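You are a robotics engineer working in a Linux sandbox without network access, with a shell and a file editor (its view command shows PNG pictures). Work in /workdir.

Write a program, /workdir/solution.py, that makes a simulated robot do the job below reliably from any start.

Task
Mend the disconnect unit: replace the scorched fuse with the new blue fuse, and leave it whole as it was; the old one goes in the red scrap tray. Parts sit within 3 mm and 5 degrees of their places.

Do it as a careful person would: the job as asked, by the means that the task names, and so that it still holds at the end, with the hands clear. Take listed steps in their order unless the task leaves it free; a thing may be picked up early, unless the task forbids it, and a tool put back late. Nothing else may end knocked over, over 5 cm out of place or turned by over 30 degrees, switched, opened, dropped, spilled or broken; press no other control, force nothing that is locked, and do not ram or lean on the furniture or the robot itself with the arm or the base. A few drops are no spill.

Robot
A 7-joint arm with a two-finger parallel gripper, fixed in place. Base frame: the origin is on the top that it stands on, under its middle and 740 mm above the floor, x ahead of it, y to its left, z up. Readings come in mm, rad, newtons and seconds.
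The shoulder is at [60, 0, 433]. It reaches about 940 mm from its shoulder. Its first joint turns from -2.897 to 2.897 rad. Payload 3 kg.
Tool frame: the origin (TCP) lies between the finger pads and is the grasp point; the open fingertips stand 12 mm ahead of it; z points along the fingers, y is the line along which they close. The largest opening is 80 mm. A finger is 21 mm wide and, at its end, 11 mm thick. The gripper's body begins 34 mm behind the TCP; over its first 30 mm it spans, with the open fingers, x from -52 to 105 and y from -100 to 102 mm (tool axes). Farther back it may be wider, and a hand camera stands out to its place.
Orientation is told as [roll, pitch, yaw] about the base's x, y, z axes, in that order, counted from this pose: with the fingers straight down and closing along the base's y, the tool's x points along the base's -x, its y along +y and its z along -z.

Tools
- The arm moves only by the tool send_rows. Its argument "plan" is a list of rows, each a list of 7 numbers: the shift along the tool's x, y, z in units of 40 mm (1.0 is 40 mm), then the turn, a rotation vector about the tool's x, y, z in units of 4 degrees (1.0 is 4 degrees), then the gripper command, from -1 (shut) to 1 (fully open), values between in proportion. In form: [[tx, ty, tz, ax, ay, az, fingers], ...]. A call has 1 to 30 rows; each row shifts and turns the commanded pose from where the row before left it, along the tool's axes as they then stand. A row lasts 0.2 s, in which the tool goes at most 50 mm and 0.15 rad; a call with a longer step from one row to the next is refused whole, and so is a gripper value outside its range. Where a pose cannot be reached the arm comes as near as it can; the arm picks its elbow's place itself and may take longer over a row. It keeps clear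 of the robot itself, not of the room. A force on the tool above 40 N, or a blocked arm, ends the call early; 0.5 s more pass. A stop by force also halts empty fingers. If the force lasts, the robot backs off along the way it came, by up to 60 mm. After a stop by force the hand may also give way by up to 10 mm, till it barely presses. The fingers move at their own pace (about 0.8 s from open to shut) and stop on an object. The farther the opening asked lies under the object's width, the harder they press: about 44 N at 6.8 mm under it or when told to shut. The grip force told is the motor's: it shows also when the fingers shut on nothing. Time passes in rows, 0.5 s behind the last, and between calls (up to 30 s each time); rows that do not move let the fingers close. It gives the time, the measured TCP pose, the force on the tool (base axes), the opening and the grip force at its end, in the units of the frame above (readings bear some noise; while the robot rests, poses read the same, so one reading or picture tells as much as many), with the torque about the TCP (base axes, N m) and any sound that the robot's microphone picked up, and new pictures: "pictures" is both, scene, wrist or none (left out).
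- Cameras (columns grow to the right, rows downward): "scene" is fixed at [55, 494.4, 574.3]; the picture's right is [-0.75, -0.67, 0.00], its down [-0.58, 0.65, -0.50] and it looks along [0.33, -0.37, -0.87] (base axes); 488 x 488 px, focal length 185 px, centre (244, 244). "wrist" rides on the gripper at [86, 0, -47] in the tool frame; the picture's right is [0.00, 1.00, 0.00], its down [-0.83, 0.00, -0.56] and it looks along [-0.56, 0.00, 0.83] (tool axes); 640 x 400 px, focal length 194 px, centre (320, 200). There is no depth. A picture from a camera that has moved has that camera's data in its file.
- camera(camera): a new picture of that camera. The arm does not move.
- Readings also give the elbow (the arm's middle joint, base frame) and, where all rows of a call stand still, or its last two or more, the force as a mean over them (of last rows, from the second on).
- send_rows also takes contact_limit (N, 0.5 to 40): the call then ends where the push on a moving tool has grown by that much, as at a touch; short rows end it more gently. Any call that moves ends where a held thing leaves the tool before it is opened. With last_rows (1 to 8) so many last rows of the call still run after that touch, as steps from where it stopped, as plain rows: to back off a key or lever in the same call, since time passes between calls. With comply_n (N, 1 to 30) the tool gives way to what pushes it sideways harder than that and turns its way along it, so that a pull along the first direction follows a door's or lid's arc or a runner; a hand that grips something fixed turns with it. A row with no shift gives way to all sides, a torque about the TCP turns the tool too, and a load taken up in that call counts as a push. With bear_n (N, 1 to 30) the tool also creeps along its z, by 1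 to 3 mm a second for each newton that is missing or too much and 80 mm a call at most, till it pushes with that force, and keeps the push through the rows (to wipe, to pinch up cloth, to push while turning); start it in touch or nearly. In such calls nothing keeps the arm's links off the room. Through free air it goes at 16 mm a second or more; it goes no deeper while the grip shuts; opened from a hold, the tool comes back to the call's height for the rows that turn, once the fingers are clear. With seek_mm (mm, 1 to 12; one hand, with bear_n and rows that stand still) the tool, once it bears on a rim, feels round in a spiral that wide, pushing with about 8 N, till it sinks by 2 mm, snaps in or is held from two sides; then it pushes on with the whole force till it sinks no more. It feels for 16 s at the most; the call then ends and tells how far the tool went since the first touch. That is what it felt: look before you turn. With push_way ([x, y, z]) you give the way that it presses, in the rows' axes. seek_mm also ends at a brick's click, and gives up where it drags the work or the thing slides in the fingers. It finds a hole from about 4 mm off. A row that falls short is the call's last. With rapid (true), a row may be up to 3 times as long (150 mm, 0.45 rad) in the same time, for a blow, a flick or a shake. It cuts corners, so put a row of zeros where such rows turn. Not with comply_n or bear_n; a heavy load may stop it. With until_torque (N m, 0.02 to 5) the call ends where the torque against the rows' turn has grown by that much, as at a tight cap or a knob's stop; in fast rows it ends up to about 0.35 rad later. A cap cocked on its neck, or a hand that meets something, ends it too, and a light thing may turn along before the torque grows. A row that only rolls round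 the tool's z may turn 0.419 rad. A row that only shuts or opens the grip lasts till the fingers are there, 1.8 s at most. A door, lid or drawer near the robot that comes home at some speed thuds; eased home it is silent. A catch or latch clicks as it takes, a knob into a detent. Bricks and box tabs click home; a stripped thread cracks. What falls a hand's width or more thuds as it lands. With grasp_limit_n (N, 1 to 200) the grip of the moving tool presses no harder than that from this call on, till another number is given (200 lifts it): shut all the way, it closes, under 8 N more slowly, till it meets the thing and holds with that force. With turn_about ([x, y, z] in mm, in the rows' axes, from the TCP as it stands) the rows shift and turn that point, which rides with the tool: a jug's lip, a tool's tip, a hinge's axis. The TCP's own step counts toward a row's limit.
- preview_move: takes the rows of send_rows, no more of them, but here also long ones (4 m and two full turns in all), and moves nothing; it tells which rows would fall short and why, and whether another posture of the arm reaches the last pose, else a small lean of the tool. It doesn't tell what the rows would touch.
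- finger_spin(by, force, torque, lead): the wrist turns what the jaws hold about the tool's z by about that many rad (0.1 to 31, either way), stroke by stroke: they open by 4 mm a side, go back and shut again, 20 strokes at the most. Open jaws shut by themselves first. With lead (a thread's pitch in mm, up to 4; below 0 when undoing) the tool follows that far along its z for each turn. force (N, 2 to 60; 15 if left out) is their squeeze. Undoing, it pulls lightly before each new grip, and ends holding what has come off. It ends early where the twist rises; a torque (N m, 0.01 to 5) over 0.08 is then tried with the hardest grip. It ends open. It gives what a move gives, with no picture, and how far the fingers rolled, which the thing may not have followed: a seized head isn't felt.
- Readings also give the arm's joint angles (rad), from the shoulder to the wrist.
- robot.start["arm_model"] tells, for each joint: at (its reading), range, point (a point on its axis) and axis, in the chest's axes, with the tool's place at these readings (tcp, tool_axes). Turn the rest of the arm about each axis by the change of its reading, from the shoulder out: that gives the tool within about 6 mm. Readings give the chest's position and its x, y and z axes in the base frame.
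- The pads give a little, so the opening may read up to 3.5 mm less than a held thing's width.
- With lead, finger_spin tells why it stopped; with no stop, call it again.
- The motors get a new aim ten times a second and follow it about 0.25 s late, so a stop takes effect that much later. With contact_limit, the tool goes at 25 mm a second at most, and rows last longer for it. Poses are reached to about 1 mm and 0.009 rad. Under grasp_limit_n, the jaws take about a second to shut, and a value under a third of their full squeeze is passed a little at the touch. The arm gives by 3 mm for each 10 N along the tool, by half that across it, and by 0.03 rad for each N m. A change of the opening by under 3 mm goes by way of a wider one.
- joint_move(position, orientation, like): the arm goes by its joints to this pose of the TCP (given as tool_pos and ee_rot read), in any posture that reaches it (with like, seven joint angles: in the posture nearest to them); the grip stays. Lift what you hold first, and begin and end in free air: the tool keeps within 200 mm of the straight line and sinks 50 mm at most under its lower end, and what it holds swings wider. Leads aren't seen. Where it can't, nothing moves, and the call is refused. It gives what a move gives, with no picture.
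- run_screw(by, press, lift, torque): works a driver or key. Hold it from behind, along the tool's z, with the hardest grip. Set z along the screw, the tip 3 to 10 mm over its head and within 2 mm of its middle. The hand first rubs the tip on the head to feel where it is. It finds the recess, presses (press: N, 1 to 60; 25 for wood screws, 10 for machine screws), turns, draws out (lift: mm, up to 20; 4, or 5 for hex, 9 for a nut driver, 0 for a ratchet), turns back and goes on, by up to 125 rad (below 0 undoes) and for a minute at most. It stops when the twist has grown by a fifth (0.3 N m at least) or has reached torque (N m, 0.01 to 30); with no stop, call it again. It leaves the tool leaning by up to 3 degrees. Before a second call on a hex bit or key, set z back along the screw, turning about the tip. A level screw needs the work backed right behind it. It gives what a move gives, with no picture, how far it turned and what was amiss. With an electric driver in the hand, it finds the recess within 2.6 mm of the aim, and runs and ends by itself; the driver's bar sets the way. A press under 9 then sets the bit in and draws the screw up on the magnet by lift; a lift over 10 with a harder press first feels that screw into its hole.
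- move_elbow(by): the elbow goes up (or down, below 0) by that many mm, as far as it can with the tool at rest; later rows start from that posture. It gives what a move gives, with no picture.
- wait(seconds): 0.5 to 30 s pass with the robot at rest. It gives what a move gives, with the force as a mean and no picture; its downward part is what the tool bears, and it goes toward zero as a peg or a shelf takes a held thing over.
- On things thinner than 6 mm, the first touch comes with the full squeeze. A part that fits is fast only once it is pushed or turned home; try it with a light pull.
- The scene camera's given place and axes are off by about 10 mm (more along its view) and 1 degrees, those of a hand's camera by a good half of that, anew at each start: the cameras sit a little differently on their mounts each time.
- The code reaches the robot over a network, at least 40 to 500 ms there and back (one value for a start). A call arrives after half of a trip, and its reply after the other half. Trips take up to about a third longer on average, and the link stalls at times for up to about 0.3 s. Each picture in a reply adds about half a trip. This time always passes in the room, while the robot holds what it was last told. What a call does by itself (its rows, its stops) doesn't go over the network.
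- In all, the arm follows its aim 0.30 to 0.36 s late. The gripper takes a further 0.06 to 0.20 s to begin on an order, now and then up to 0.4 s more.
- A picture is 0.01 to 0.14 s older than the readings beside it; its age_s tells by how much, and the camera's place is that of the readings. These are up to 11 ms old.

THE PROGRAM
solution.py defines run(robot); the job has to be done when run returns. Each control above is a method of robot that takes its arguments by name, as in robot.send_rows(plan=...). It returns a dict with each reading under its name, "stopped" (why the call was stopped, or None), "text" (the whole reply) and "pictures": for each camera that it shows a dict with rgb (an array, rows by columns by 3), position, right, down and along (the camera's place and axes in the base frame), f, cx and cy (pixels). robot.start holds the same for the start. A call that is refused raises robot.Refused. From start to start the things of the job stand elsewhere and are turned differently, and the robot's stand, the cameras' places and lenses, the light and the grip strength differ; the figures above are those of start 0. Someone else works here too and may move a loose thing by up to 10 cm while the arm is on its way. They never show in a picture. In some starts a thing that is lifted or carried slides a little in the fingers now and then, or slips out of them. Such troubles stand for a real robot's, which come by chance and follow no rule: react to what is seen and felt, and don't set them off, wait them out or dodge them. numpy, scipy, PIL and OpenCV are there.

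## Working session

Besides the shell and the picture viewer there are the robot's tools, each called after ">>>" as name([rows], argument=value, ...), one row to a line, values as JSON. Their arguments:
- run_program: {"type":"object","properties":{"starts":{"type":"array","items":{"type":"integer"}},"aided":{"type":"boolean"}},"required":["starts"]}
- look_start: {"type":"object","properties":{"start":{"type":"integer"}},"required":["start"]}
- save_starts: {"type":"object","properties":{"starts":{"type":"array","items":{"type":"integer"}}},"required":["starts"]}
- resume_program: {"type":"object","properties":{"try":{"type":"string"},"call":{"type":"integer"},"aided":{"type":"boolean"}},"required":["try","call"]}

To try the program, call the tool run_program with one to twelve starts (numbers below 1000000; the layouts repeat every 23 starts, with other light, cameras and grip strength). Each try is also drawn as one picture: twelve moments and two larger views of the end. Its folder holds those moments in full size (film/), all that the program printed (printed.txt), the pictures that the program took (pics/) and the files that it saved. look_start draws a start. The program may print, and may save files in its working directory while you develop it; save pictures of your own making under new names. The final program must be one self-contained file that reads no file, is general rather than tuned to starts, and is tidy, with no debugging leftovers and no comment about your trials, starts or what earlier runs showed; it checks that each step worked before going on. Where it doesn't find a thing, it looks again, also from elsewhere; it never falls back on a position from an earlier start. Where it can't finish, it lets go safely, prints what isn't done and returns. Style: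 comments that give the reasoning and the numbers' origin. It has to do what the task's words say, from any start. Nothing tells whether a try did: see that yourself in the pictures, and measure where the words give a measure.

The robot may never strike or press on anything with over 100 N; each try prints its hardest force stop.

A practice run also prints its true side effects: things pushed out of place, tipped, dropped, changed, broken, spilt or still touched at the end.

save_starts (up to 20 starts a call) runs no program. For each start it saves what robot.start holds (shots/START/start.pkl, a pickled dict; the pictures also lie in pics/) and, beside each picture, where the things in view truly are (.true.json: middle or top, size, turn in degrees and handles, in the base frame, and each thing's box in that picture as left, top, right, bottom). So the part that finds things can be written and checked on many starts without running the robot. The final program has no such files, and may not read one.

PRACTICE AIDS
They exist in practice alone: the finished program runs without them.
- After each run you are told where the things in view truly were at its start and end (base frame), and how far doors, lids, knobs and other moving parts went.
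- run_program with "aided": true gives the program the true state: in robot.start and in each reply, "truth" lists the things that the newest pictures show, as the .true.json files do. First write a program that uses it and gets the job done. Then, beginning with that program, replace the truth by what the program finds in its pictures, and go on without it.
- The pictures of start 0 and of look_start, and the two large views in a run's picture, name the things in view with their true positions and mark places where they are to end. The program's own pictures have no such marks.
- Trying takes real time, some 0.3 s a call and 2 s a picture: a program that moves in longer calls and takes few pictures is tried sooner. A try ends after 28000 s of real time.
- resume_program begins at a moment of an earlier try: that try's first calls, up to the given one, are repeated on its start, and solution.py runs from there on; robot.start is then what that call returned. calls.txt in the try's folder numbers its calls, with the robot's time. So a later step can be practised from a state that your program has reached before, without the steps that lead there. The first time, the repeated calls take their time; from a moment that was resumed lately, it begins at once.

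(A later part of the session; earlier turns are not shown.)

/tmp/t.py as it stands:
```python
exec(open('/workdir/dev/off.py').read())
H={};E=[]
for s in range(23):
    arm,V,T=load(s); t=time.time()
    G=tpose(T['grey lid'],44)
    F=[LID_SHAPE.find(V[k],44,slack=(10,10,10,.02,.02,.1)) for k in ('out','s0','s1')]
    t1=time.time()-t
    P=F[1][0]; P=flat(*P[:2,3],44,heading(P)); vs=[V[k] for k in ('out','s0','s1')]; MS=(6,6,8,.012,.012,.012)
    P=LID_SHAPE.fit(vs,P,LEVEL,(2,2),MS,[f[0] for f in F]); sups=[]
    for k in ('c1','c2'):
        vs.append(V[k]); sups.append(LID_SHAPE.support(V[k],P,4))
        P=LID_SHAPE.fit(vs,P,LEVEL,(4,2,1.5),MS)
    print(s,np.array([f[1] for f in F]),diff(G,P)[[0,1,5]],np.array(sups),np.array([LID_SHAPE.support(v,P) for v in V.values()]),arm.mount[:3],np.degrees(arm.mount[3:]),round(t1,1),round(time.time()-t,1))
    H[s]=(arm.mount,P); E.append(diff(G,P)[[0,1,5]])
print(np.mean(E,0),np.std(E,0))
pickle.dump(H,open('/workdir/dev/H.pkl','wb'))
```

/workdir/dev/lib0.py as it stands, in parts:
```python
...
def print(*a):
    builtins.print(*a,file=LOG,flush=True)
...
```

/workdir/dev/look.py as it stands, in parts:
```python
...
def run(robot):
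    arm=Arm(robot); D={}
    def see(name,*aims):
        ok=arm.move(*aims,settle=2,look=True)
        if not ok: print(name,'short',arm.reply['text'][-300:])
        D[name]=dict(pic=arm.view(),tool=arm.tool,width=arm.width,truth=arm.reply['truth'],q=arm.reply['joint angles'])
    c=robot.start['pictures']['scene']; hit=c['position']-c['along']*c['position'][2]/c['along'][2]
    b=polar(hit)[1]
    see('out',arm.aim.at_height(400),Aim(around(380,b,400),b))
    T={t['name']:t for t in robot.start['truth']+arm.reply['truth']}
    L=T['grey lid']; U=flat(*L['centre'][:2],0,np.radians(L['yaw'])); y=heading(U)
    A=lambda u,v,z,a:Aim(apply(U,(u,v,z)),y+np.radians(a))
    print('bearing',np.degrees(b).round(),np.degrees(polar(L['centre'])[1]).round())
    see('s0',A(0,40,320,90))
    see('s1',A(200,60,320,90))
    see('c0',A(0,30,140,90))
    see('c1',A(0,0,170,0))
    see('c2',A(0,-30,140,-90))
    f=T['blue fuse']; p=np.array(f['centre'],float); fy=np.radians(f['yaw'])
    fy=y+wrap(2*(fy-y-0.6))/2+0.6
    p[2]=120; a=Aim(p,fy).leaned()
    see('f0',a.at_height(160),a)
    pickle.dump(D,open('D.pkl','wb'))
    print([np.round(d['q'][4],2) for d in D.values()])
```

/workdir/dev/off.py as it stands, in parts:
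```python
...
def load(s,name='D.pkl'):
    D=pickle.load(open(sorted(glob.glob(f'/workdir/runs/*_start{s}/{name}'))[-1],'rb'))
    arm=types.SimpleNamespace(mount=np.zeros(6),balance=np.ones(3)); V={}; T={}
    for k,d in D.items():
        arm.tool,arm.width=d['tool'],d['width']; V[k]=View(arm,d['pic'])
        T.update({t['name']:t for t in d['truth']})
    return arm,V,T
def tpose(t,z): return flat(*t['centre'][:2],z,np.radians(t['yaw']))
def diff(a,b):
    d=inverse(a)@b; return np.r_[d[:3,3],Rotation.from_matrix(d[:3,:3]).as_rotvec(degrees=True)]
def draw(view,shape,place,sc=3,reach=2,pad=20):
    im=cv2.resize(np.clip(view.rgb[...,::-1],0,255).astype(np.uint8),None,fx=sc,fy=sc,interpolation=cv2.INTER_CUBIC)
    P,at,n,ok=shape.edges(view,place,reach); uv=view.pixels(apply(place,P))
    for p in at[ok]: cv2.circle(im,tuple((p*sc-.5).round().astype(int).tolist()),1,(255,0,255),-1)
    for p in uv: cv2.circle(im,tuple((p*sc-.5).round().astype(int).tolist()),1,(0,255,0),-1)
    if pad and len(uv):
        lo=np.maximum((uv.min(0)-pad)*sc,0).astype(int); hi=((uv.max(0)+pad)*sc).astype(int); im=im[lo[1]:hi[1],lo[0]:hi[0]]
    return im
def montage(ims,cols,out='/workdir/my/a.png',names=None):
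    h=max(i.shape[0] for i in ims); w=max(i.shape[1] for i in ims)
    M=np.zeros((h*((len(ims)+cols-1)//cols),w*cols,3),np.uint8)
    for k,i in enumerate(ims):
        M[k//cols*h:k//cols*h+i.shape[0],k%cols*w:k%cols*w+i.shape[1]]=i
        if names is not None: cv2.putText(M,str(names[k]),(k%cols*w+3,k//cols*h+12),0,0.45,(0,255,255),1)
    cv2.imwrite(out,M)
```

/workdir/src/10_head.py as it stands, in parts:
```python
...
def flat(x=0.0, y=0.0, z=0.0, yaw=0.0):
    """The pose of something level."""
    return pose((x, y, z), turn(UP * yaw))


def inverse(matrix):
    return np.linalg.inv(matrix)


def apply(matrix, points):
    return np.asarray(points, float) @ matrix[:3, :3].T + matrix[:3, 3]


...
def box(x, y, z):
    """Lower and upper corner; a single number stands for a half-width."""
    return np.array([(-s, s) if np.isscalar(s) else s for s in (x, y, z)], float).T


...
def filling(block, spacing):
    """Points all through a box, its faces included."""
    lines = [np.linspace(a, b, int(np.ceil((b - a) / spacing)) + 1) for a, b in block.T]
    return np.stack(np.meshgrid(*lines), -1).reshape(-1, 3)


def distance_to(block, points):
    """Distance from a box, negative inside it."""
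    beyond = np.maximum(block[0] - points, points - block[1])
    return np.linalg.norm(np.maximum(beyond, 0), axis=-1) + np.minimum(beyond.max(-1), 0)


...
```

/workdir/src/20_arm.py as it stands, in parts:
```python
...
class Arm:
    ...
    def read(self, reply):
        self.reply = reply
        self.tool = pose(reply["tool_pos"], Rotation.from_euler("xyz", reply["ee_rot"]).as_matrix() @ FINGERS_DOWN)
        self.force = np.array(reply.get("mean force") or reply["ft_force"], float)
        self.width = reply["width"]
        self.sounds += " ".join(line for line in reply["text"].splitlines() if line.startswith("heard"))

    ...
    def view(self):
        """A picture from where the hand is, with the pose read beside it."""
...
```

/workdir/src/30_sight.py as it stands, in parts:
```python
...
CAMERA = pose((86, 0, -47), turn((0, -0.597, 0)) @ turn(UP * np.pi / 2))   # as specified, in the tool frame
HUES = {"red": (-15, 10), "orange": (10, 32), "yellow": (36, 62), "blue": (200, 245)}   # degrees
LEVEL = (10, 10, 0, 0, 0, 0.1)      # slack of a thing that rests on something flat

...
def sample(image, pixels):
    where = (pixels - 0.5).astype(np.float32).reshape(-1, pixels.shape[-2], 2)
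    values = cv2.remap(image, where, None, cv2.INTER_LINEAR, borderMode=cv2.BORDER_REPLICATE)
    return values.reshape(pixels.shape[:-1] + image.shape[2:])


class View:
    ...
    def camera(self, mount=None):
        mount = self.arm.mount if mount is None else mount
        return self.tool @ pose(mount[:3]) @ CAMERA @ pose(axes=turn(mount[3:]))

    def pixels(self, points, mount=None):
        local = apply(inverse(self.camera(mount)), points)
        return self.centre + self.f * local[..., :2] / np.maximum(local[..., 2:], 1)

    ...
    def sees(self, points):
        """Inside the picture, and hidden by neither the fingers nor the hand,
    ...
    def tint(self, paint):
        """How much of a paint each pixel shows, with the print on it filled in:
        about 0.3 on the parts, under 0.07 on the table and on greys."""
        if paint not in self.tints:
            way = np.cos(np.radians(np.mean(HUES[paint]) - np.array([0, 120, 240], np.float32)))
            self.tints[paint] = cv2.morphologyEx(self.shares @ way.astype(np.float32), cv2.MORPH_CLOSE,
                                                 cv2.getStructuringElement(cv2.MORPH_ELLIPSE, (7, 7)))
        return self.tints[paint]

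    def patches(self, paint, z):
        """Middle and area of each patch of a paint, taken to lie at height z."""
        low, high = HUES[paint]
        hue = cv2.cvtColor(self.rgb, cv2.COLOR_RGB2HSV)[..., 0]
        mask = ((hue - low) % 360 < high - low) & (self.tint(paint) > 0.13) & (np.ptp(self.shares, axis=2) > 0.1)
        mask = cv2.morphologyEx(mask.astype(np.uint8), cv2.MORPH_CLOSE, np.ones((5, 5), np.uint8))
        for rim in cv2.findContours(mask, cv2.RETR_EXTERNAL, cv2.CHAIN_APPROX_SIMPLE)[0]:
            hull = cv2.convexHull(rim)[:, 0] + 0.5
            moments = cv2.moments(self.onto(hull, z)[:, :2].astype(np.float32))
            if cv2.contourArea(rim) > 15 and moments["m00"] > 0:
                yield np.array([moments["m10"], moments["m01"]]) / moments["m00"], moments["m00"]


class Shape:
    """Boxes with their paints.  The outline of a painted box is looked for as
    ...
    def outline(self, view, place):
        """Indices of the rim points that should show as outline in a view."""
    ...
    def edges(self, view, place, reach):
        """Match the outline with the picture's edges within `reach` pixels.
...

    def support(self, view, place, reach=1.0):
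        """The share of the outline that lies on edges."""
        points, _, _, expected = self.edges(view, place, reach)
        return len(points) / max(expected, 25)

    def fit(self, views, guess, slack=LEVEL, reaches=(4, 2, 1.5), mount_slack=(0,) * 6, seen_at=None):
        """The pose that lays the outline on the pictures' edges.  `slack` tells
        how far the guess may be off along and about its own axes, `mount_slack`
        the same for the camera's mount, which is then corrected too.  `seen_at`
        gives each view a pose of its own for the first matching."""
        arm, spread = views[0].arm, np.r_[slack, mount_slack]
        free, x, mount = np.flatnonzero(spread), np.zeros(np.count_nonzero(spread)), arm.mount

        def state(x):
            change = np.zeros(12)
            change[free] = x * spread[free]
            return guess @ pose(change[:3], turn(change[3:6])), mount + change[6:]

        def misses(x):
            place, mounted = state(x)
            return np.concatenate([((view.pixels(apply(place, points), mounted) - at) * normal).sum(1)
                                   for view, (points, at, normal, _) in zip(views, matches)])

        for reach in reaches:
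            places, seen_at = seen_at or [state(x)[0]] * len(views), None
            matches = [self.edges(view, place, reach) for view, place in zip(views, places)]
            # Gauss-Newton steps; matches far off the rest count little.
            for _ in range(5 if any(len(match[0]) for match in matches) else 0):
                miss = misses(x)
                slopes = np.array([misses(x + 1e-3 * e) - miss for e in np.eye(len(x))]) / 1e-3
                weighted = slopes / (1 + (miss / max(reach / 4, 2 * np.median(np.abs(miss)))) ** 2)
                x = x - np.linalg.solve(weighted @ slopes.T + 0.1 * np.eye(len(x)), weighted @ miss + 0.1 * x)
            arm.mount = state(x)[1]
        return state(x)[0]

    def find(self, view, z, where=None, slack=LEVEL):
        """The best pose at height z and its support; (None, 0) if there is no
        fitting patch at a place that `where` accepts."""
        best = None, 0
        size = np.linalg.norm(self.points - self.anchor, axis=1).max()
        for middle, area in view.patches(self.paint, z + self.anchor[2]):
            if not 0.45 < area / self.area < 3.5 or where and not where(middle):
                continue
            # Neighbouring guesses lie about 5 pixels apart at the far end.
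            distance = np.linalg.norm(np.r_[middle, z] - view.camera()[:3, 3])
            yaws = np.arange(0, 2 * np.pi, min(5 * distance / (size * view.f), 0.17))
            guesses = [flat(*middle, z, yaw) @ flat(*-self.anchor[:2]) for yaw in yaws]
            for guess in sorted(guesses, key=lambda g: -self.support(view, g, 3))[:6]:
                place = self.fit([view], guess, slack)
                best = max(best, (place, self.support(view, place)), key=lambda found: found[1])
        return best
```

View /workdir/my/a.png

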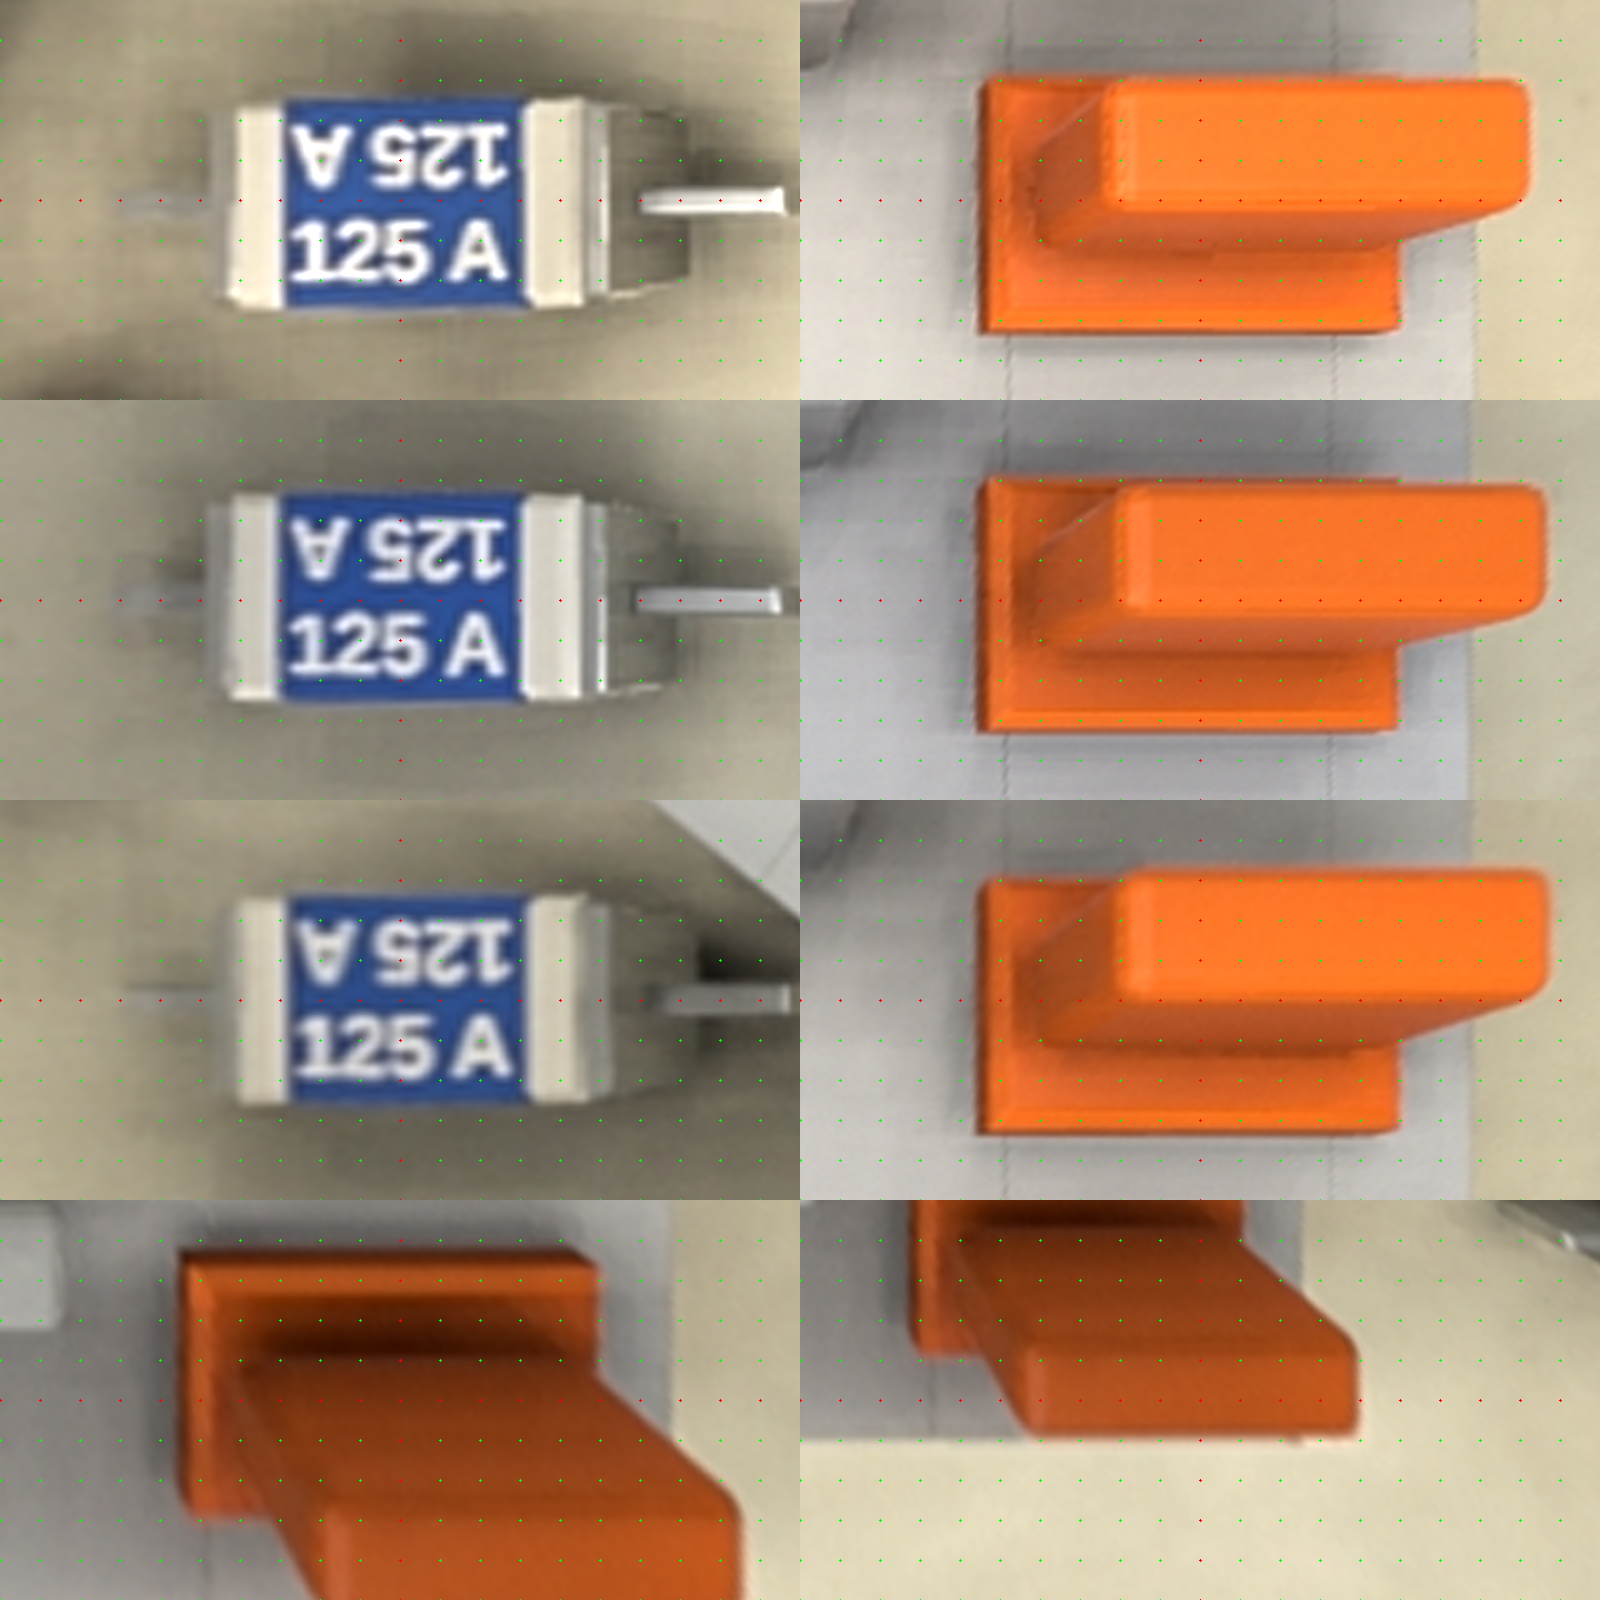

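```bash
cd /workdir && python - <<'E'
p='src/30_sight.py'; s=open(p).read()
s=s.replace('''            if not 0.45 < area / self.area < 3.5 or where and not where(middle):
                continue
            # Neighbouring guesses lie about 5 pixels apart at the far end.
            distance = np.linalg.norm(np.r_[middle, z] - view.camera()[:3, 3])
''','''            sight = view.camera()[:3, 3] - np.r_[middle, z + self.anchor[2]]
            distance = np.linalg.norm(sight)
            if not 0.45 < area / self.area < 3.5 or sight[2] < 0.45 * distance or where and not where(middle):
                continue
            # Neighbouring guesses lie about 5 pixels apart at the far end.
''')
open(p,'w').write(s)
p='dev/off.py'; s=open(p).read()
s=s.replace("P,at,n,ok=shape.edges(view,place,reach); uv=view.pixels(apply(place,P))","P,at,n,ok=shape.edges(view,place,reach); uv=view.pixels(apply(place,shape.points[shape.outline(view,place)]))").replace("at[ok]","at")
open(p,'w').write(s)
E
python /tmp/t.py | tail -1
cat > /tmp/t2.py <<'E'
exec(open('/workdir/dev/off.py').read())
H=pickle.load(open('/workdir/dev/H.pkl','rb'))
def e(G,f):
    if f[0] is None: return '      none        '
    d=diff(G,f[0]); return '[%5.1f%5.1f%6.1f %.2f]'%(d[0],d[1],(d[5]+90)%180-90,f[1])
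for name,shape,z,ks in(('blue fuse',FUSE_SHAPE,0,('out','s0','s1','c1','f0')),('orange service plug',PLUG_SHAPE,40,('out','s0','c0','c1','c2')),('red scrap tray',TRAY_SHAPE,0,('out','s0','s1','c1'))):
    print(name); t=time.time()
    for s in range(23):
        arm,V,T=load(s); arm.mount=H[s][0]
        G=tpose(T[name],z) if z==0 else H[s][1]@flat(70,-25,-4)
        print('%2d'%s,*[e(G,shape.find(V[k],z)) for k in ks])
    print(time.time()-t)
E
python /tmp/t2.py
```

```text
[-0.    0.06 -0.  ] [0.29 0.23 0.06]
blue fuse
 0 [  1.6  5.1  -2.9 0.68] [  0.7  1.1   1.0 0.92] [  0.2  0.3   0.5 0.90] [  0.7  2.1   0.6 0.72] [  0.6 -0.4   0.5 0.87]
 1       none               none               none               none         [  0.5  0.3  -0.6 0.89]
 2 [-260.6445.9 -48.0 0.62] [ -0.3 -1.0   0.4 0.86] [ -0.1 -0.4   0.1 0.90]       none         [ -0.1 -0.5   0.1 0.92]
 3 [ -2.0 -6.9  -0.3 0.83] [ -0.4 -0.3   2.6 0.93] [ -0.2 -0.2   0.7 0.90] [  0.6 -5.9   1.2 0.80] [  0.3  0.1   0.5 0.89]
 4 [  0.2 -4.0  -1.5 0.81] [  0.7 -1.0  -1.1 0.87]       none         [  0.8 -3.2   0.8 0.85] [  0.4 -0.6   0.5 0.91]
 5 [  1.0 -1.9   0.3 0.86]       none         [  0.6 -0.1   0.5 0.90] [  1.1 -2.3   2.0 0.74] [  0.6 -0.3  -0.3 0.77]
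 6 [  0.0 -0.2  -0.7 0.93]       none         [  0.4 -0.3   1.1 0.80] [  0.7 -5.9   5.1 0.66] [  0.7 -0.3  -0.1 0.89]
 7 [  0.1 -1.9   1.0 0.87] [  0.7 -0.9  -0.7 0.93] [  0.4 -0.4   0.6 0.84] [  0.2 -2.5   0.6 0.84] [  0.3  0.0   0.4 0.93]
 8 [  0.2 -0.8  -1.2 0.87] [  0.8 -0.5  -1.1 0.83] [  0.0 -0.0   0.9 0.82] [  0.2 -0.7  -0.8 0.80] [  0.3  0.0   0.1 0.91]
 9 [ -2.0651.3   2.2 0.46] [ -0.3  0.9   1.0 0.75]       none               none         [ -0.2  0.3  -0.0 0.87]
10       none         [  0.9 10.2 -11.8 0.41] [  0.3  1.1  -3.3 0.88] [  4.2 15.8  50.9 0.40] [ -0.4 -0.2  -0.1 0.85]
11 [ -0.2  3.2  -0.2 0.83] [ -0.8  3.4   0.5 0.75]       none         [ -0.3  4.8  -0.6 0.78] [  0.2  0.6  -0.4 0.86]
12 [-396.4-275.9 -75.1 0.53]       none         [  0.3  0.7   0.6 0.92]       none         [  1.0 -0.4   0.8 0.89]
13 [ -1.1-13.0  67.8 0.57] [  0.1 -0.8   1.2 0.82]       none         [ -0.1 -1.9   0.1 0.80] [  0.8  0.0  -0.5 0.88]
14       none               none               none               none         [ -0.8  0.2   0.3 0.81]
15       none         [ -0.2  0.0   0.2 0.81] [  0.1 -0.2   0.6 0.87]       none         [ -0.3 -0.4   0.9 0.86]
16 [  2.2  1.1   4.3 0.91] [  0.2  2.1  -0.1 0.88] [ -0.1  0.1  -1.4 0.86] [  1.3  2.9  -0.4 0.81] [  0.5 -0.0   0.1 0.82]
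17 [-136.6411.8  56.8 0.48] [-137.9620.3 -29.1 0.80] [ -0.7 -0.0  -0.4 0.84]       none         [ -0.6 -0.6  -0.4 0.75]
18 [ -1.9  3.0   1.1 0.89] [ -0.8  8.3   7.7 0.57] [ -0.2  1.0  -1.4 0.90]       none         [ -0.0  0.6   0.1 0.87]
19 [  4.0  4.2   2.3 0.71] [  0.7  6.3  -6.0 0.66] [  0.1  0.6  -0.7 0.91]       none         [  0.3 -0.2  -0.9 0.86]
20 [  0.8 -5.4  -0.7 0.82] [  0.9 -0.6  -1.7 0.84]       none         [  0.4 -4.1   3.1 0.61] [  0.2 -0.1  -0.1 0.86]
21       none               none               none         [  0.5  2.0  -0.8 0.74] [ -0.4 -0.4  -0.7 0.81]
22 [  0.0  0.1  -1.5 0.88] [  0.3  0.1  -1.0 0.96] [ -5.6 13.4 -80.9 0.46] [ -0.1 -0.1  -0.6 0.71] [  0.5  0.3  -0.4 0.84]
25.505655527114868
orange service plug
 0 [ -1.1 -0.2   0.9 1.00] [ -0.5 -0.3   0.2 0.99] [ -0.4 -0.0   0.5 0.69] [ -0.2  0.1  -0.8 0.93] [  0.3  0.6  -0.8 0.76]
 1 [ -0.4 -0.2   1.2 0.99] [ -0.2  0.0   0.1 1.00] [  0.4  0.3   0.7 0.76] [ -0.3  0.3  -0.8 0.98] [ -0.5  0.4  -1.2 0.73]
 2 [ -0.8  0.6  -2.2 0.99] [  0.0 -0.0   0.2 0.99] [ -0.1 -0.3   0.7 0.95] [ -0.3  0.3  -0.9 0.96] [ -0.5  0.2  -1.2 0.72]
 3 [ -1.3  0.8  -1.8 1.00] [  0.3  0.1   0.2 1.00] [ -0.1 -0.1   0.3 0.89] [ -0.5  0.2  -0.8 0.95] [ -0.0  0.2  -1.5 0.81]
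 4 [ -1.1  0.1  -0.6 0.99] [ -0.2  0.1   0.5 1.00] [ -0.4  0.0   0.4 0.85] [  0.1  0.2  -0.7 0.98] [ -0.2  0.3  -1.6 0.74]
 5 [ -1.1  0.5  -2.0 0.97] [ -0.0  0.1  -0.1 1.00] [  0.0  0.1   0.5 0.77] [ -0.1  0.2  -0.6 0.99] [ -0.1  0.5  -0.5 0.77]
 6 [ -0.1  0.1   0.7 1.00] [ -0.3 -0.1   0.4 1.00] [ -0.2 -0.3   0.8 0.87] [ -0.5  0.3  -0.7 0.96] [ -0.3  0.3  -1.6 0.72]
 7 [ -0.3 -0.2   0.9 1.00] [ -0.3 -0.0   0.2 1.00] [ -0.3 -0.4   0.2 0.89] [ -0.3  0.3  -0.4 0.99] [ -0.4  0.4  -1.6 0.70]
 8 [ -0.4 -0.0  -1.1 1.00] [ -0.4  0.0   0.1 1.00] [ -0.0 -0.3   0.4 0.70] [  0.0  0.3  -0.9 0.99] [ -0.5  0.2  -1.5 0.70]
 9 [  0.2  0.8  -2.0 0.99] [ -0.3 -0.1   0.5 0.97] [ -0.3  0.0   0.4 0.74] [ -0.4  0.3  -0.9 0.96] [ -0.1  0.3  -4.0 0.60]
10 [ -0.2  0.4  -2.8 0.99] [ -0.4 -0.2   0.5 1.00] [ -0.2 -0.5   0.4 0.66] [ -0.2  0.0  -1.0 0.96] [ -0.0  0.5  -3.2 0.61]
11 [ -1.1  0.0  -0.3 1.00] [ -0.2 -0.0   0.2 0.99] [ -0.3  0.3   0.4 0.93] [ -0.4  0.3  -0.8 0.98] [ -0.4  0.2  -1.3 0.72]
12 [ -0.5  0.7  -0.8 0.96] [ -0.1  0.1   0.2 1.00] [ -0.3 -0.6   1.1 0.73] [ -0.0  0.3  -0.9 0.96] [ -0.6  0.3  -1.1 0.64]
13 [  0.1  0.4  -3.6 0.99] [ -0.5  0.1   0.5 1.00] [ -0.6 -0.6   0.7 0.84] [ -0.0  0.1  -0.9 0.95] [ -0.3  0.5  -0.7 0.78]
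14 [ -0.2  0.2  -3.7 0.96] [  0.0 -0.2   0.4 0.97] [ -0.1 -0.6   0.3 0.79] [ -0.3  0.2  -0.9 0.90] [ -0.2  0.3  -2.9 0.61]
15 [ -0.6  0.7  -0.4 0.99] [ -0.2  0.1   0.3 1.00] [ -0.1 -0.6   0.5 0.90] [  0.1  0.2  -0.7 1.00] [ -0.2  0.1  -2.0 0.65]
16 [ -0.5  0.3  -1.0 1.00] [  0.0  0.0   0.5 0.99] [  0.0 -0.4   0.3 0.91] [ -0.3  0.4  -0.7 0.99] [ -0.3  0.2  -1.3 0.92]
17 [ -0.3  0.3   0.1 0.94] [ -0.1  0.2   0.4 0.94] [ -0.3 -0.4   0.3 0.80] [  0.1  0.3  -1.1 0.96] [  0.1  0.4  -0.7 0.67]
18 [ -0.5 -0.9  -2.2 0.93] [ -0.2  0.0   0.3 0.94] [ -0.2 -0.6   0.6 0.73] [ -0.3  0.1  -1.0 0.96] [  0.4  0.6  -1.1 0.55]
19 [ -0.4 -0.1   0.6 0.99] [ -0.1 -0.2   0.9 0.99] [ -0.3 -0.6   0.3 0.83] [ -0.2  0.1  -0.9 0.96] [ -0.1  0.6  -0.2 0.70]
20 [ -0.6  0.2  -1.0 1.00] [ -0.1  0.0  -0.1 0.99] [  0.6 -0.1   0.3 0.77] [ -0.2  0.2  -0.9 0.99] [ -0.0  0.5  -0.6 0.72]
21 [ -0.2  0.2   0.7 1.00] [  0.2 -0.0  -0.2 0.97] [  0.7  0.1   0.5 0.58] [  0.1  0.5  -1.2 0.93] [ -0.2  0.3  -2.7 0.56]
22 [ -1.4 -0.2   0.6 1.00] [ -0.1  0.1   1.1 1.00] [ -0.5 -0.5   0.7 0.93] [ -0.7  0.1  -0.6 0.94] [ -0.3  0.3  -0.8 0.88]
30.04112982749939
red scrap tray
 0 [ 27.6 -6.2  89.2 0.27] [  0.4 -2.8  -1.0 0.61] [ -2.7 -2.8  -0.5 0.51] [  0.8 -1.7  -0.9 0.46]
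 1 [ 27.9 -4.2  89.2 0.31] [ -1.0 -1.6   2.3 0.47] [ -4.1 -1.9  -0.6 0.56] [ 44.7  6.9  -9.7 0.09]
 2 [  1.4  0.8   0.1 0.61] [ -0.0 -2.7   0.9 0.58] [ -3.1 -1.4  -1.5 0.50] [  0.7 -1.8  -0.5 0.40]
 3 [  1.1 -0.0  -0.7 0.67] [  0.7 -2.0   0.0 0.60] [ -2.1 -2.2  -1.2 0.49] [ 34.0  1.6   0.1 0.20]
 4 [ -3.1  2.9  -0.4 0.60] [ -1.1 -2.6  -1.4 0.57] [ -3.9 -2.7  -0.9 0.47] [ -2.2  2.2  -0.5 0.66]
 5 [  2.2  0.8   0.4 0.61] [  0.3 -2.7  -0.0 0.53] [ -1.6 -2.0  -0.5 0.47] [ -0.7  1.7   2.8 0.40]
 6       none         [ -3.6 -0.4  -2.3 0.43] [ -3.3 -1.7  -0.2 0.47] [ 44.4  8.5 -19.0 0.07]
 7       none         [ -0.9 -1.0   0.5 0.65] [ -1.0 -0.9  -1.7 0.61] [ 40.3  5.3 -20.7 0.09]
 8 [  0.2 -2.0   0.1 0.57] [ -0.8 -2.6   0.1 0.58] [ -3.6 -1.6  -1.6 0.49] [ -1.6  1.2  -1.7 0.53]
 9 [  3.3 -1.8  -0.1 0.47] [  0.1 -1.1  -4.5 0.40] [ -5.1 -1.2   3.2 0.46] [ -1.1 -1.0  -2.9 0.38]
10 [  3.2  1.5  -0.7 0.69] [  0.3 -3.0   1.0 0.64] [ -3.0  6.5  -1.3 0.44] [ 13.1  2.6 -42.3 0.12]
11       none         [ -3.7 -3.5   0.4 0.49] [ -3.8 -2.6  -0.1 0.47] [ 23.7  6.9 -13.5 0.10]
12 [ -0.8  0.3   2.1 0.57] [  0.1 -2.9   0.7 0.56] [ -2.5 -1.3  -2.0 0.46] [  8.2  9.4 -13.0 0.14]
13 [ -0.1  0.6   0.8 0.82] [  1.8 -2.0   0.8 0.46] [ -3.3 -2.9   0.6 0.47] [  1.2  2.9   0.8 0.31]
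14 [  1.5  1.2   0.6 0.56] [  1.5 -1.3  -3.0 0.43] [ -3.3 -2.6   0.5 0.47] [  0.6  4.2   0.8 0.29]
15 [ -1.3 -2.7  -0.4 0.64] [ -3.0 -3.1  -0.2 0.49] [ -3.1  1.6  -3.8 0.47] [ 14.5  1.5   0.6 0.27]
16 [  3.0 -0.9  -0.4 0.49] [  0.1 -1.9  -1.0 0.57] [ -0.5 -1.1  -2.2 0.50] [  0.0  1.0   0.6 0.60]
17 [ 36.0  0.5   6.6 0.26] [ -2.8 -4.1   0.4 0.49] [ -4.9 -2.7  -0.9 0.47] [ 28.4  5.2  89.8 0.27]
18 [  1.9  0.2  -2.7 0.47] [  1.2 -3.3  -0.5 0.43] [ -3.9 -3.1  -0.2 0.47] [  0.1  4.2   0.4 0.33]
19 [ -2.4 -2.4   0.3 0.47] [  0.5 -3.7  -0.1 0.50] [ -2.6 -1.0  -3.2 0.42] [ -0.0  3.8   1.4 0.29]
20 [  3.5 -0.5   1.5 0.54] [  0.2 -3.3   0.8 0.56] [ -1.2 -1.7  -2.1 0.44] [ 15.8  8.7  12.2 0.13]
21       none         [ -3.9 -1.2  -2.8 0.38] [ -5.5 -0.9  -2.8 0.42]       none        
22 [  1.9 -1.8   0.3 0.47] [ -0.0 -2.7   0.1 0.58] [ -1.2 -1.4  -2.0 0.54] [  0.5 -0.6   0.3 0.44]
16.093143463134766
```

```bash
cd /workdir && cat > /tmp/t2.py <<'E'
exec(open('/workdir/dev/off.py').read())
H=pickle.load(open('/workdir/dev/H.pkl','rb'))
ims=[];names=[]
us=np.arange(-600,600,4.);vs=np.arange(500,-240,-4.);G=np.stack(np.meshgrid(us,vs,[0.]),-1)[:,:,0]
for s in (0,5,6,14,18,19,21):
    arm,V,T=load(s); arm.mount=H[s][0]; U=H[s][1]@flat(z=-44)
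    for k in('out','s0'):
        v=V[k]; P=apply(U,G); uv=v.pixels(P); seen=v.sees(P)
        rgb=sample(cv2.GaussianBlur(v.rgb,(0,0),1),uv); sh=(rgb+2)/(rgb+2).sum(-1,keepdims=True)
        ring=seen&(np.abs(G[...,0])<330)&(G[...,1]>-140)&(G[...,1]<230)
        ref=np.median(sh[ring],0)
        d=sh-ref
        im=np.clip(128+np.stack([(d[...,2]-d[...,1]),0*d[...,0],d[...,0]-d[...,1]],-1)*3000,0,255)*seen[...,None]
        ims+= [(rgb[...,::-1]*seen[...,None]).astype(np.uint8),im.astype(np.uint8)]; names+=[s,k]
montage([cv2.resize(i,None,fx=1.3,fy=1.3) for i in ims],4,names=names)
E
python /tmp/t2.py
```

```text
(no output)
```

View /workdir/my/a.png

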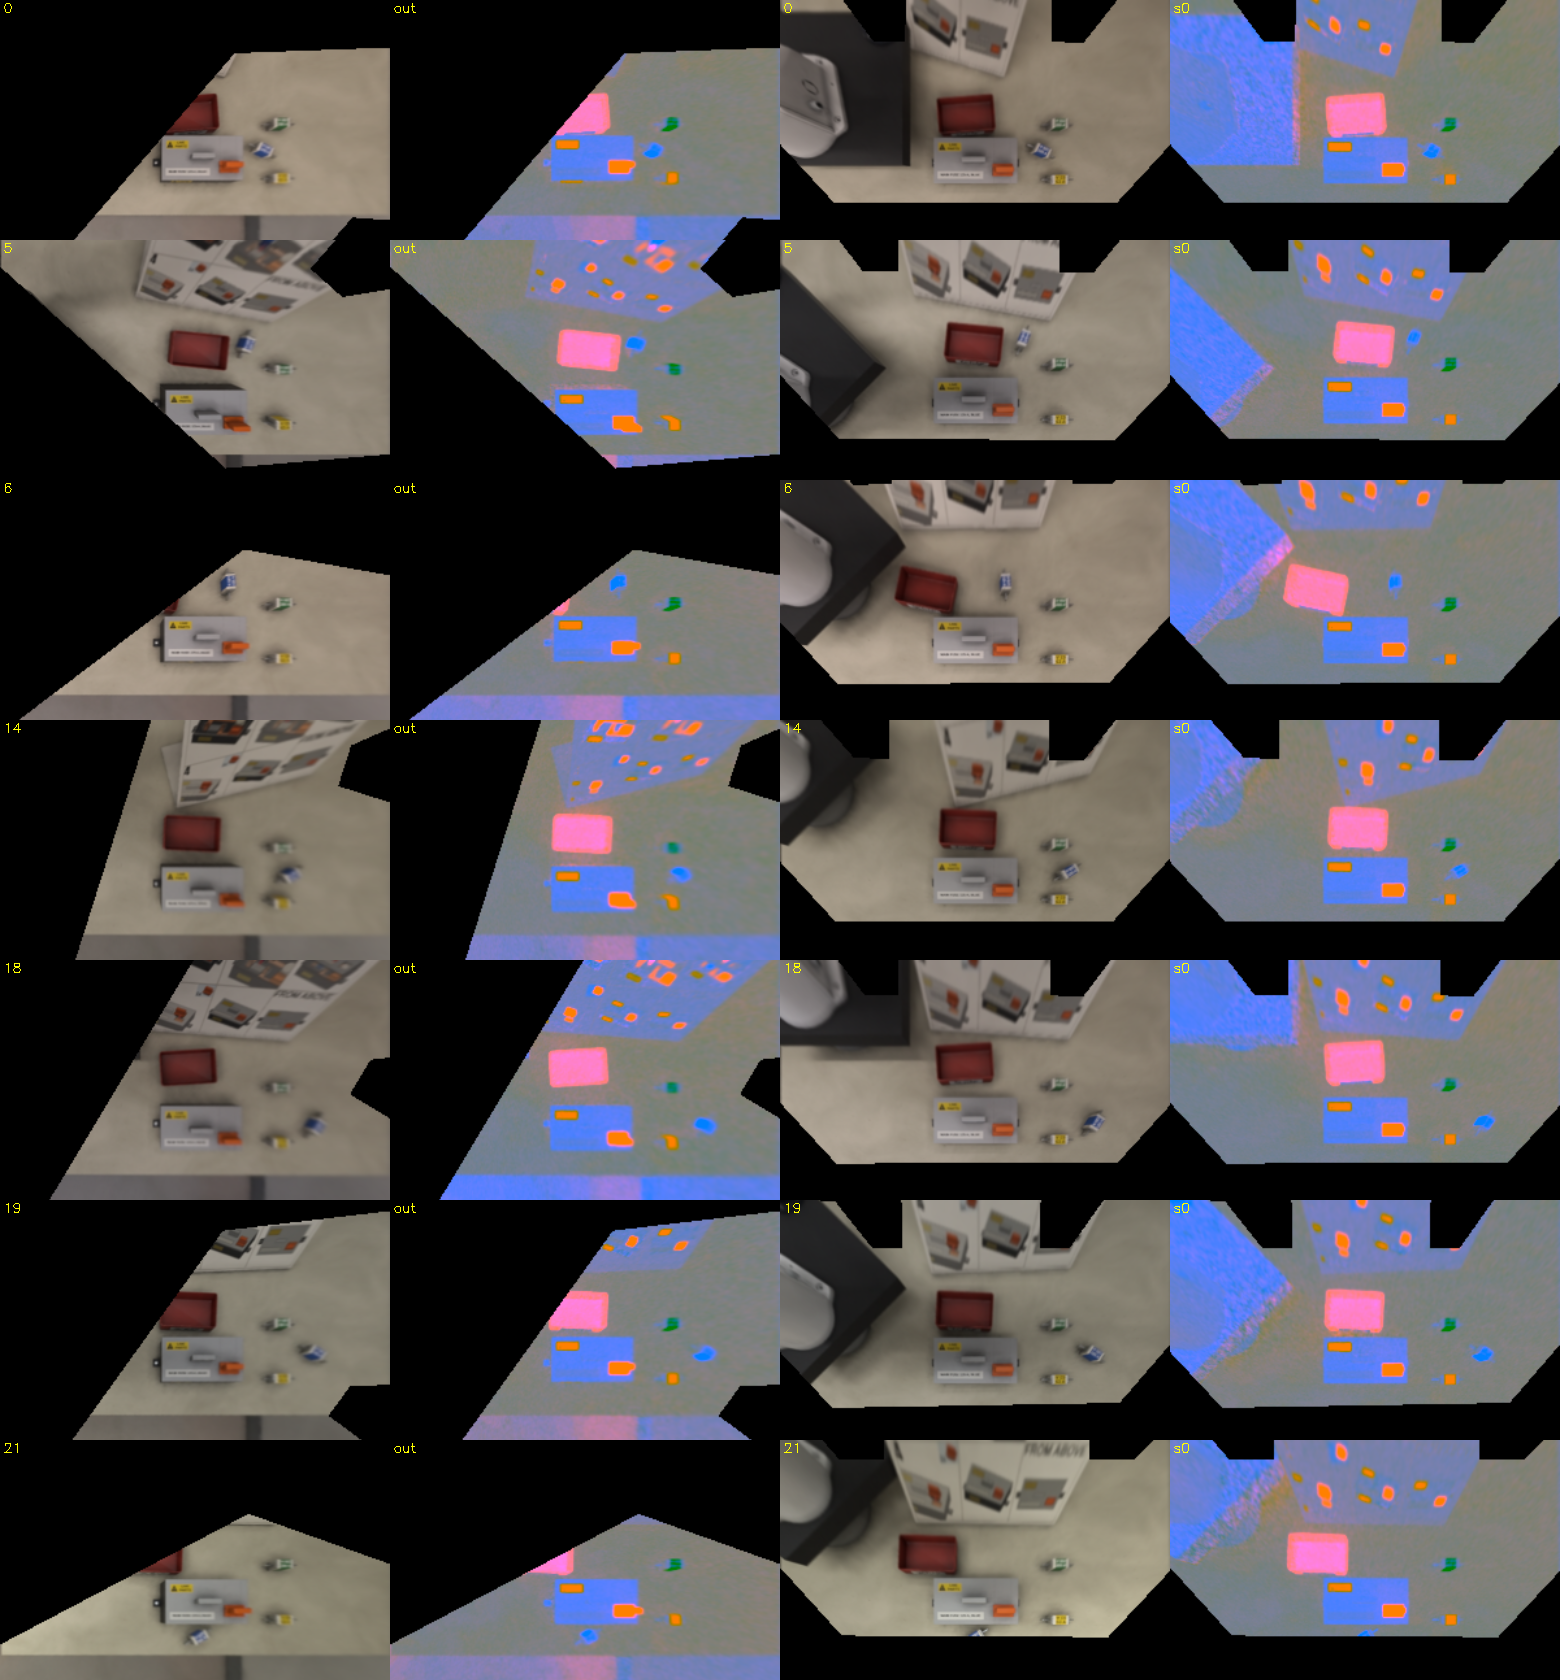

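```bash
cd /workdir && python - <<'E'
p='src/30_sight.py'; s=open(p).read()
s=s.replace('''HUES = {"red": (-15, 10), "orange": (10, 32), "yellow": (36, 62), "blue": (200, 245)}   # degrees
''','''# Each paint's range of hues in degrees and its least tint.  Green and blue may
# be paler: print covers much of the fuses' bands, and the table is beige.
PAINTS = {"red": (-15, 10, 0.13), "orange": (10, 32, 0.13), "yellow": (36, 62, 0.13),
          "green": (85, 175, 0.05), "blue": (185, 265, 0.04)}
''').replace("np.mean(HUES[paint])","np.mean(PAINTS[paint][:2])").replace("low, high = HUES[paint]","low, high, least = PAINTS[paint]")
s=s.replace("(self.tint(paint) > 0.13) & (np.ptp(self.shares, axis=2) > 0.1)","(self.tint(paint) > least) & (np.ptp(self.shares, axis=2) > 0.8 * least)").replace("HUES","PAINTS")
a=s.index('    def support(self'); b=s.index('    def fit(self')
s=s[:a]+'''    def support(self, views, place, reach=1.0):
        """The share of the outline that lies on edges."""
        matches = [self.edges(view, place, reach) for view in views]
        return sum(len(match[0]) for match in matches) / max(sum(match[3] for match in matches), 25)

'''+s[b:]
s=s.replace("seen_at=None):","last_at=None):").replace('''`seen_at`
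        gives each view a pose of its own for the first matching."""''','''`last_at`
        gives the last view a pose of its own for the first matching."""''')
s=s.replace('''            places, seen_at = seen_at or [state(x)[0]] * len(views), None
''','''            places = [state(x)[0]] * len(views)
            if last_at is not None:
                places[-1], last_at = last_at, None
''')
a=s.index('    def find(self')
s=s[:a]+'''    def find(self, views, z, where, slack=LEVEL):
        """The best pose at height z and its support; (None, 0) if there is no
        fitting patch at a place that `where` accepts."""
        best = None, 0
        size = np.linalg.norm(self.points - self.anchor, axis=1).max()
        for view in views:
            for middle, area in view.patches(self.paint, z + self.anchor[2]):
                sight = view.camera()[:3, 3] - np.r_[middle, z + self.anchor[2]]
                distance = np.linalg.norm(sight)
                if not (0.4 < area / self.area < 3.5 and sight[2] > 0.45 * distance and where(np.r_[middle, z])):
                    continue
                # Neighbouring guesses lie about 5 pixels apart at the far end.
                yaws = np.arange(0, 2 * np.pi, min(5 * distance / (size * view.f), 0.17))
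                guesses = [flat(*middle, z, yaw) @ flat(*-self.anchor[:2]) for yaw in yaws]
                for guess in sorted(guesses, key=lambda g: -self.support([view], g, 3))[:6]:
                    place = self.fit(views, guess, slack)
                    best = max(best, (place, self.support(views, place)), key=lambda found: found[1])
        return best
'''
open(p,'w').write(s)
E
cat > src/40_parts.py <<'E'

LID_SHAPE = Shape("yellow", (-68, 36, 10), 1320, 5,
                  (box(110, 60, (10, 10)), "any"), (box((-100, 20), (-48, -28), (10, 10)), "any"),
                  (box((-98, -38), (25, 47), (10, 10)), "yellow"), (box((-35, 25), 7, (10, 34)), None),
                  (box((44, 96), (-41, -9), (10, 17)), None), (box((48, 92), (-32, -18), (17, 42)), None))
PLUG_SHAPE = Shape("orange", (0, 0, 29), 1900, 2.5,
                   (box(26, 16, (16, 21)), "orange"), (box(21.5, 6.7, (21, 45.3)), "orange"))
def fuse_shape(paint):
    return Shape(paint, (0, 0, 25), 900, 2, (box(15, 13, (30, 30)), paint), (box(22, 12.5, (0, 29.5)), None),
          *[(box(15, (13 * s, 13 * s), (4, 30)), paint) for s in (1, -1)],
          *[(box(sorted((15 * s, 22 * s)), 13, (30, 30)), "any") for s in (1, -1)],
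          *[(box(sorted((26 * s, 45 * s)), 2, (22, 22)), "any") for s in (1, -1)])
TRAY_SHAPE = Shape("red", (0, 0, 22), 16000, 8, (box(80, 50, (35, 35)), "red"), (box(75, 45, (0, 0)), "red"))
E
cat > /tmp/t2.py <<'E'
exec(open('/workdir/dev/off.py').read())
H=pickle.load(open('/workdir/dev/H.pkl','rb'))
def e(G,f):
    if f[0] is None: return '      none        '
    d=diff(G,f[0]); return '[%5.1f%5.1f%6.1f %.2f]'%(d[0],d[1],(d[5]+90)%180-90,f[1])
t=time.time();ims=[]
for s in range(23):
    arm,V,T=load(s); arm.mount=H[s][0]; U=H[s][1]
    wh=lambda p:distance_to(box(110,60,99),apply(inverse(U),p))>0 and apply(inverse(U),p)[1]<330
    print('%2d'%s,*[e(tpose(T[name],0),shape.find([V['s0'],V['s1']],0,wh)) for name,shape in(('blue fuse',fuse_shape('blue')),('green fuse',fuse_shape('green')),('yellow fuse',fuse_shape('yellow')),('red scrap tray',TRAY_SHAPE))],e(tpose(T['blue fuse'],0),fuse_shape('blue').find([V['f0']],0,wh)))
    if s in(0,5,6,11,15,17,18,21):
        ims.append(draw(V['s1'],TRAY_SHAPE,tpose(T['red scrap tray'],0),3,2))
        v=V['s0']; im=v.rgb[...,::-1].astype(np.uint8).copy()
        for p in v.pixels(filling(box((-190,150),(-135,205),(100,100)),20)): cv2.circle(im,tuple(p.astype(int).tolist()),1,(0,255,0),-1)
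        ims.append(im[:,300:])
print(time.time()-t)
montage(ims,4)
print({tuple(np.round(pickle.load(open(f'/workdir/shots/{s}/start.pkl','rb'))['chest position'],-1)) for s in range(40)})
E
python /tmp/t2.py
```

```text
 0 [  0.5  0.6   0.5 0.93] [ -1.0 -1.6   0.6 0.73] [ -0.5 -0.3   0.0 0.79] [  2.7 -2.9  -0.4 0.63] [  0.6 -0.4   0.5 0.87]
 1 [  1.4  0.1   2.0 0.82]       none         [ -0.6 -1.0   0.1 0.79] [  2.0 -2.1  -0.3 0.69] [  0.5  0.3  -0.6 0.89]
 2 [ -0.2 -0.7  -0.3 0.88] [ -0.6 -0.5   2.6 0.79] [ -0.1 -1.0  -0.0 0.79] [  2.1 -2.6  -0.1 0.77] [ -0.0 -0.5   0.1 0.92]
 3 [ -0.2 -0.4   0.4 0.91] [ -0.6 -0.1   0.8 0.92] [  0.2  0.5   0.3 0.82] [  1.5 -2.0  -0.8 0.70] [  0.3  0.1   0.5 0.89]
 4 [  0.7 -0.4  -0.4 0.88] [ -0.9 -0.5   0.7 0.83] [ -0.5 -0.1   0.2 0.84] [  1.5 -2.5  -0.7 0.65] [  0.4 -0.6   0.5 0.91]
 5 [  0.8  0.1  -0.5 0.87] [ -1.2 -0.3   1.4 0.85] [  0.2  0.4   0.0 0.81] [  2.7 -2.3   0.3 0.67] [  0.6 -0.3  -0.3 0.77]
 6 [  0.7 -0.4  -0.7 0.82] [ -0.3 -0.7   2.0 0.79] [ -0.3 -0.5  -0.0 0.78] [  1.9 -1.0   0.9 0.77] [  0.5  1.1   3.2 0.67]
 7 [  0.4 -0.6   0.5 0.89] [ -1.4 -0.5   0.7 0.95] [ -0.4  0.5   0.3 0.88] [  1.9 -2.0  -0.8 0.79] [  0.3  0.0   0.5 0.94]
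 8 [  0.3 -0.2  -0.1 0.81] [ -0.8 -0.5   1.1 0.85] [ -0.6 -0.2   0.1 0.80] [  1.4 -1.8  -0.7 0.64] [  0.3  0.0   0.1 0.91]
 9 [ -0.1  0.3  -0.6 0.81] [ -0.6 -1.9  -0.1 0.59] [ -0.1  0.3   0.3 0.77] [  2.6 -1.8  -0.1 0.60] [ -0.3  0.3   0.0 0.86]
10 [  0.3  0.4  -1.0 0.85] [ -0.7 -1.9  -0.5 0.67] [ -0.4  0.3   0.1 0.81] [  2.3 -0.6  -1.8 0.57] [ -0.4 -0.2  -0.2 0.86]
11 [ -0.9  0.8  -2.0 0.85] [ -1.2 -0.9   1.5 0.79] [ -0.6 -0.7   0.0 0.79] [  2.2 -2.2  -0.3 0.78] [  0.2  0.6  -0.4 0.86]
12 [  0.1  0.3  -1.1 0.87] [ -0.3 -0.6   1.5 0.80] [  0.1 -0.5   0.1 0.78] [  2.3 -1.9   0.3 0.67] [  1.0 -0.4   0.8 0.89]
13 [ -0.0 -0.2  -0.4 0.88] [ -1.0 -1.0   0.8 0.70] [ -1.3  0.5   0.2 0.78] [  2.1 -2.2   0.6 0.66] [  0.8  0.0  -0.5 0.88]
14 [ -0.6  0.8   0.1 0.74] [ -0.5 -1.9   0.4 0.63] [ -1.1  0.4   0.0 0.78] [  3.4 -2.4   0.4 0.62] [ -0.8  0.2   0.3 0.81]
15 [ -0.0 -0.1   0.4 0.86] [ -1.0  0.1   2.1 0.86] [ -0.6  0.1   0.2 0.77] [  2.1 -2.6  -0.3 0.81] [ -0.3 -0.4   0.9 0.85]
16 [ -0.0  1.0   0.1 0.92] [ -0.5 -1.1   0.7 0.87] [ -0.4 -0.4   0.0 0.80] [  2.5 -2.1  -0.3 0.66] [  0.6 -0.0   0.1 0.82]
17 [ -0.8 -0.2   0.1 0.82] [ -0.6 -1.2   0.4 0.63] [ -0.2  0.5   0.4 0.83] [  1.2 -3.3   0.4 0.70] [ -0.6 -0.6  -0.4 0.75]
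18 [ -0.3  1.2  -1.7 0.88] [ -0.8 -1.3  -0.1 0.65] [ -0.3  0.6   0.0 0.77] [  2.9 -3.0  -0.4 0.58] [ -0.1  0.8   0.1 0.85]
19 [  0.3  0.7  -0.0 0.90] [ -0.8 -1.1   0.1 0.80] [  0.1  0.1  -0.0 0.79] [  2.5 -3.2   0.6 0.63] [  0.3 -0.2  -0.9 0.86]
20 [  0.3 -0.3  -0.5 0.82] [ -1.0 -0.8   0.7 0.77] [ -0.7  0.0  -0.0 0.79] [  2.0 -2.6   0.4 0.70] [  0.2 -0.1  -0.1 0.86]
21 [ -0.5  3.7  -5.3 0.54] [ -1.6 -0.9   1.0 0.70] [ -0.1  0.4   0.4 0.80] [  1.0 -1.9   1.9 0.53] [ -0.4 -0.3  -0.8 0.83]
22 [  0.2  0.2  -1.8 0.90] [ -1.2 -0.4   0.1 0.89] [ -0.1  0.5   0.2 0.82] [  2.2 -2.7   0.6 0.69] [  0.5  0.3  -0.4 0.84]
61.98285126686096
{(np.float64(0.0), np.float64(-0.0), np.float64(430.0))}
```

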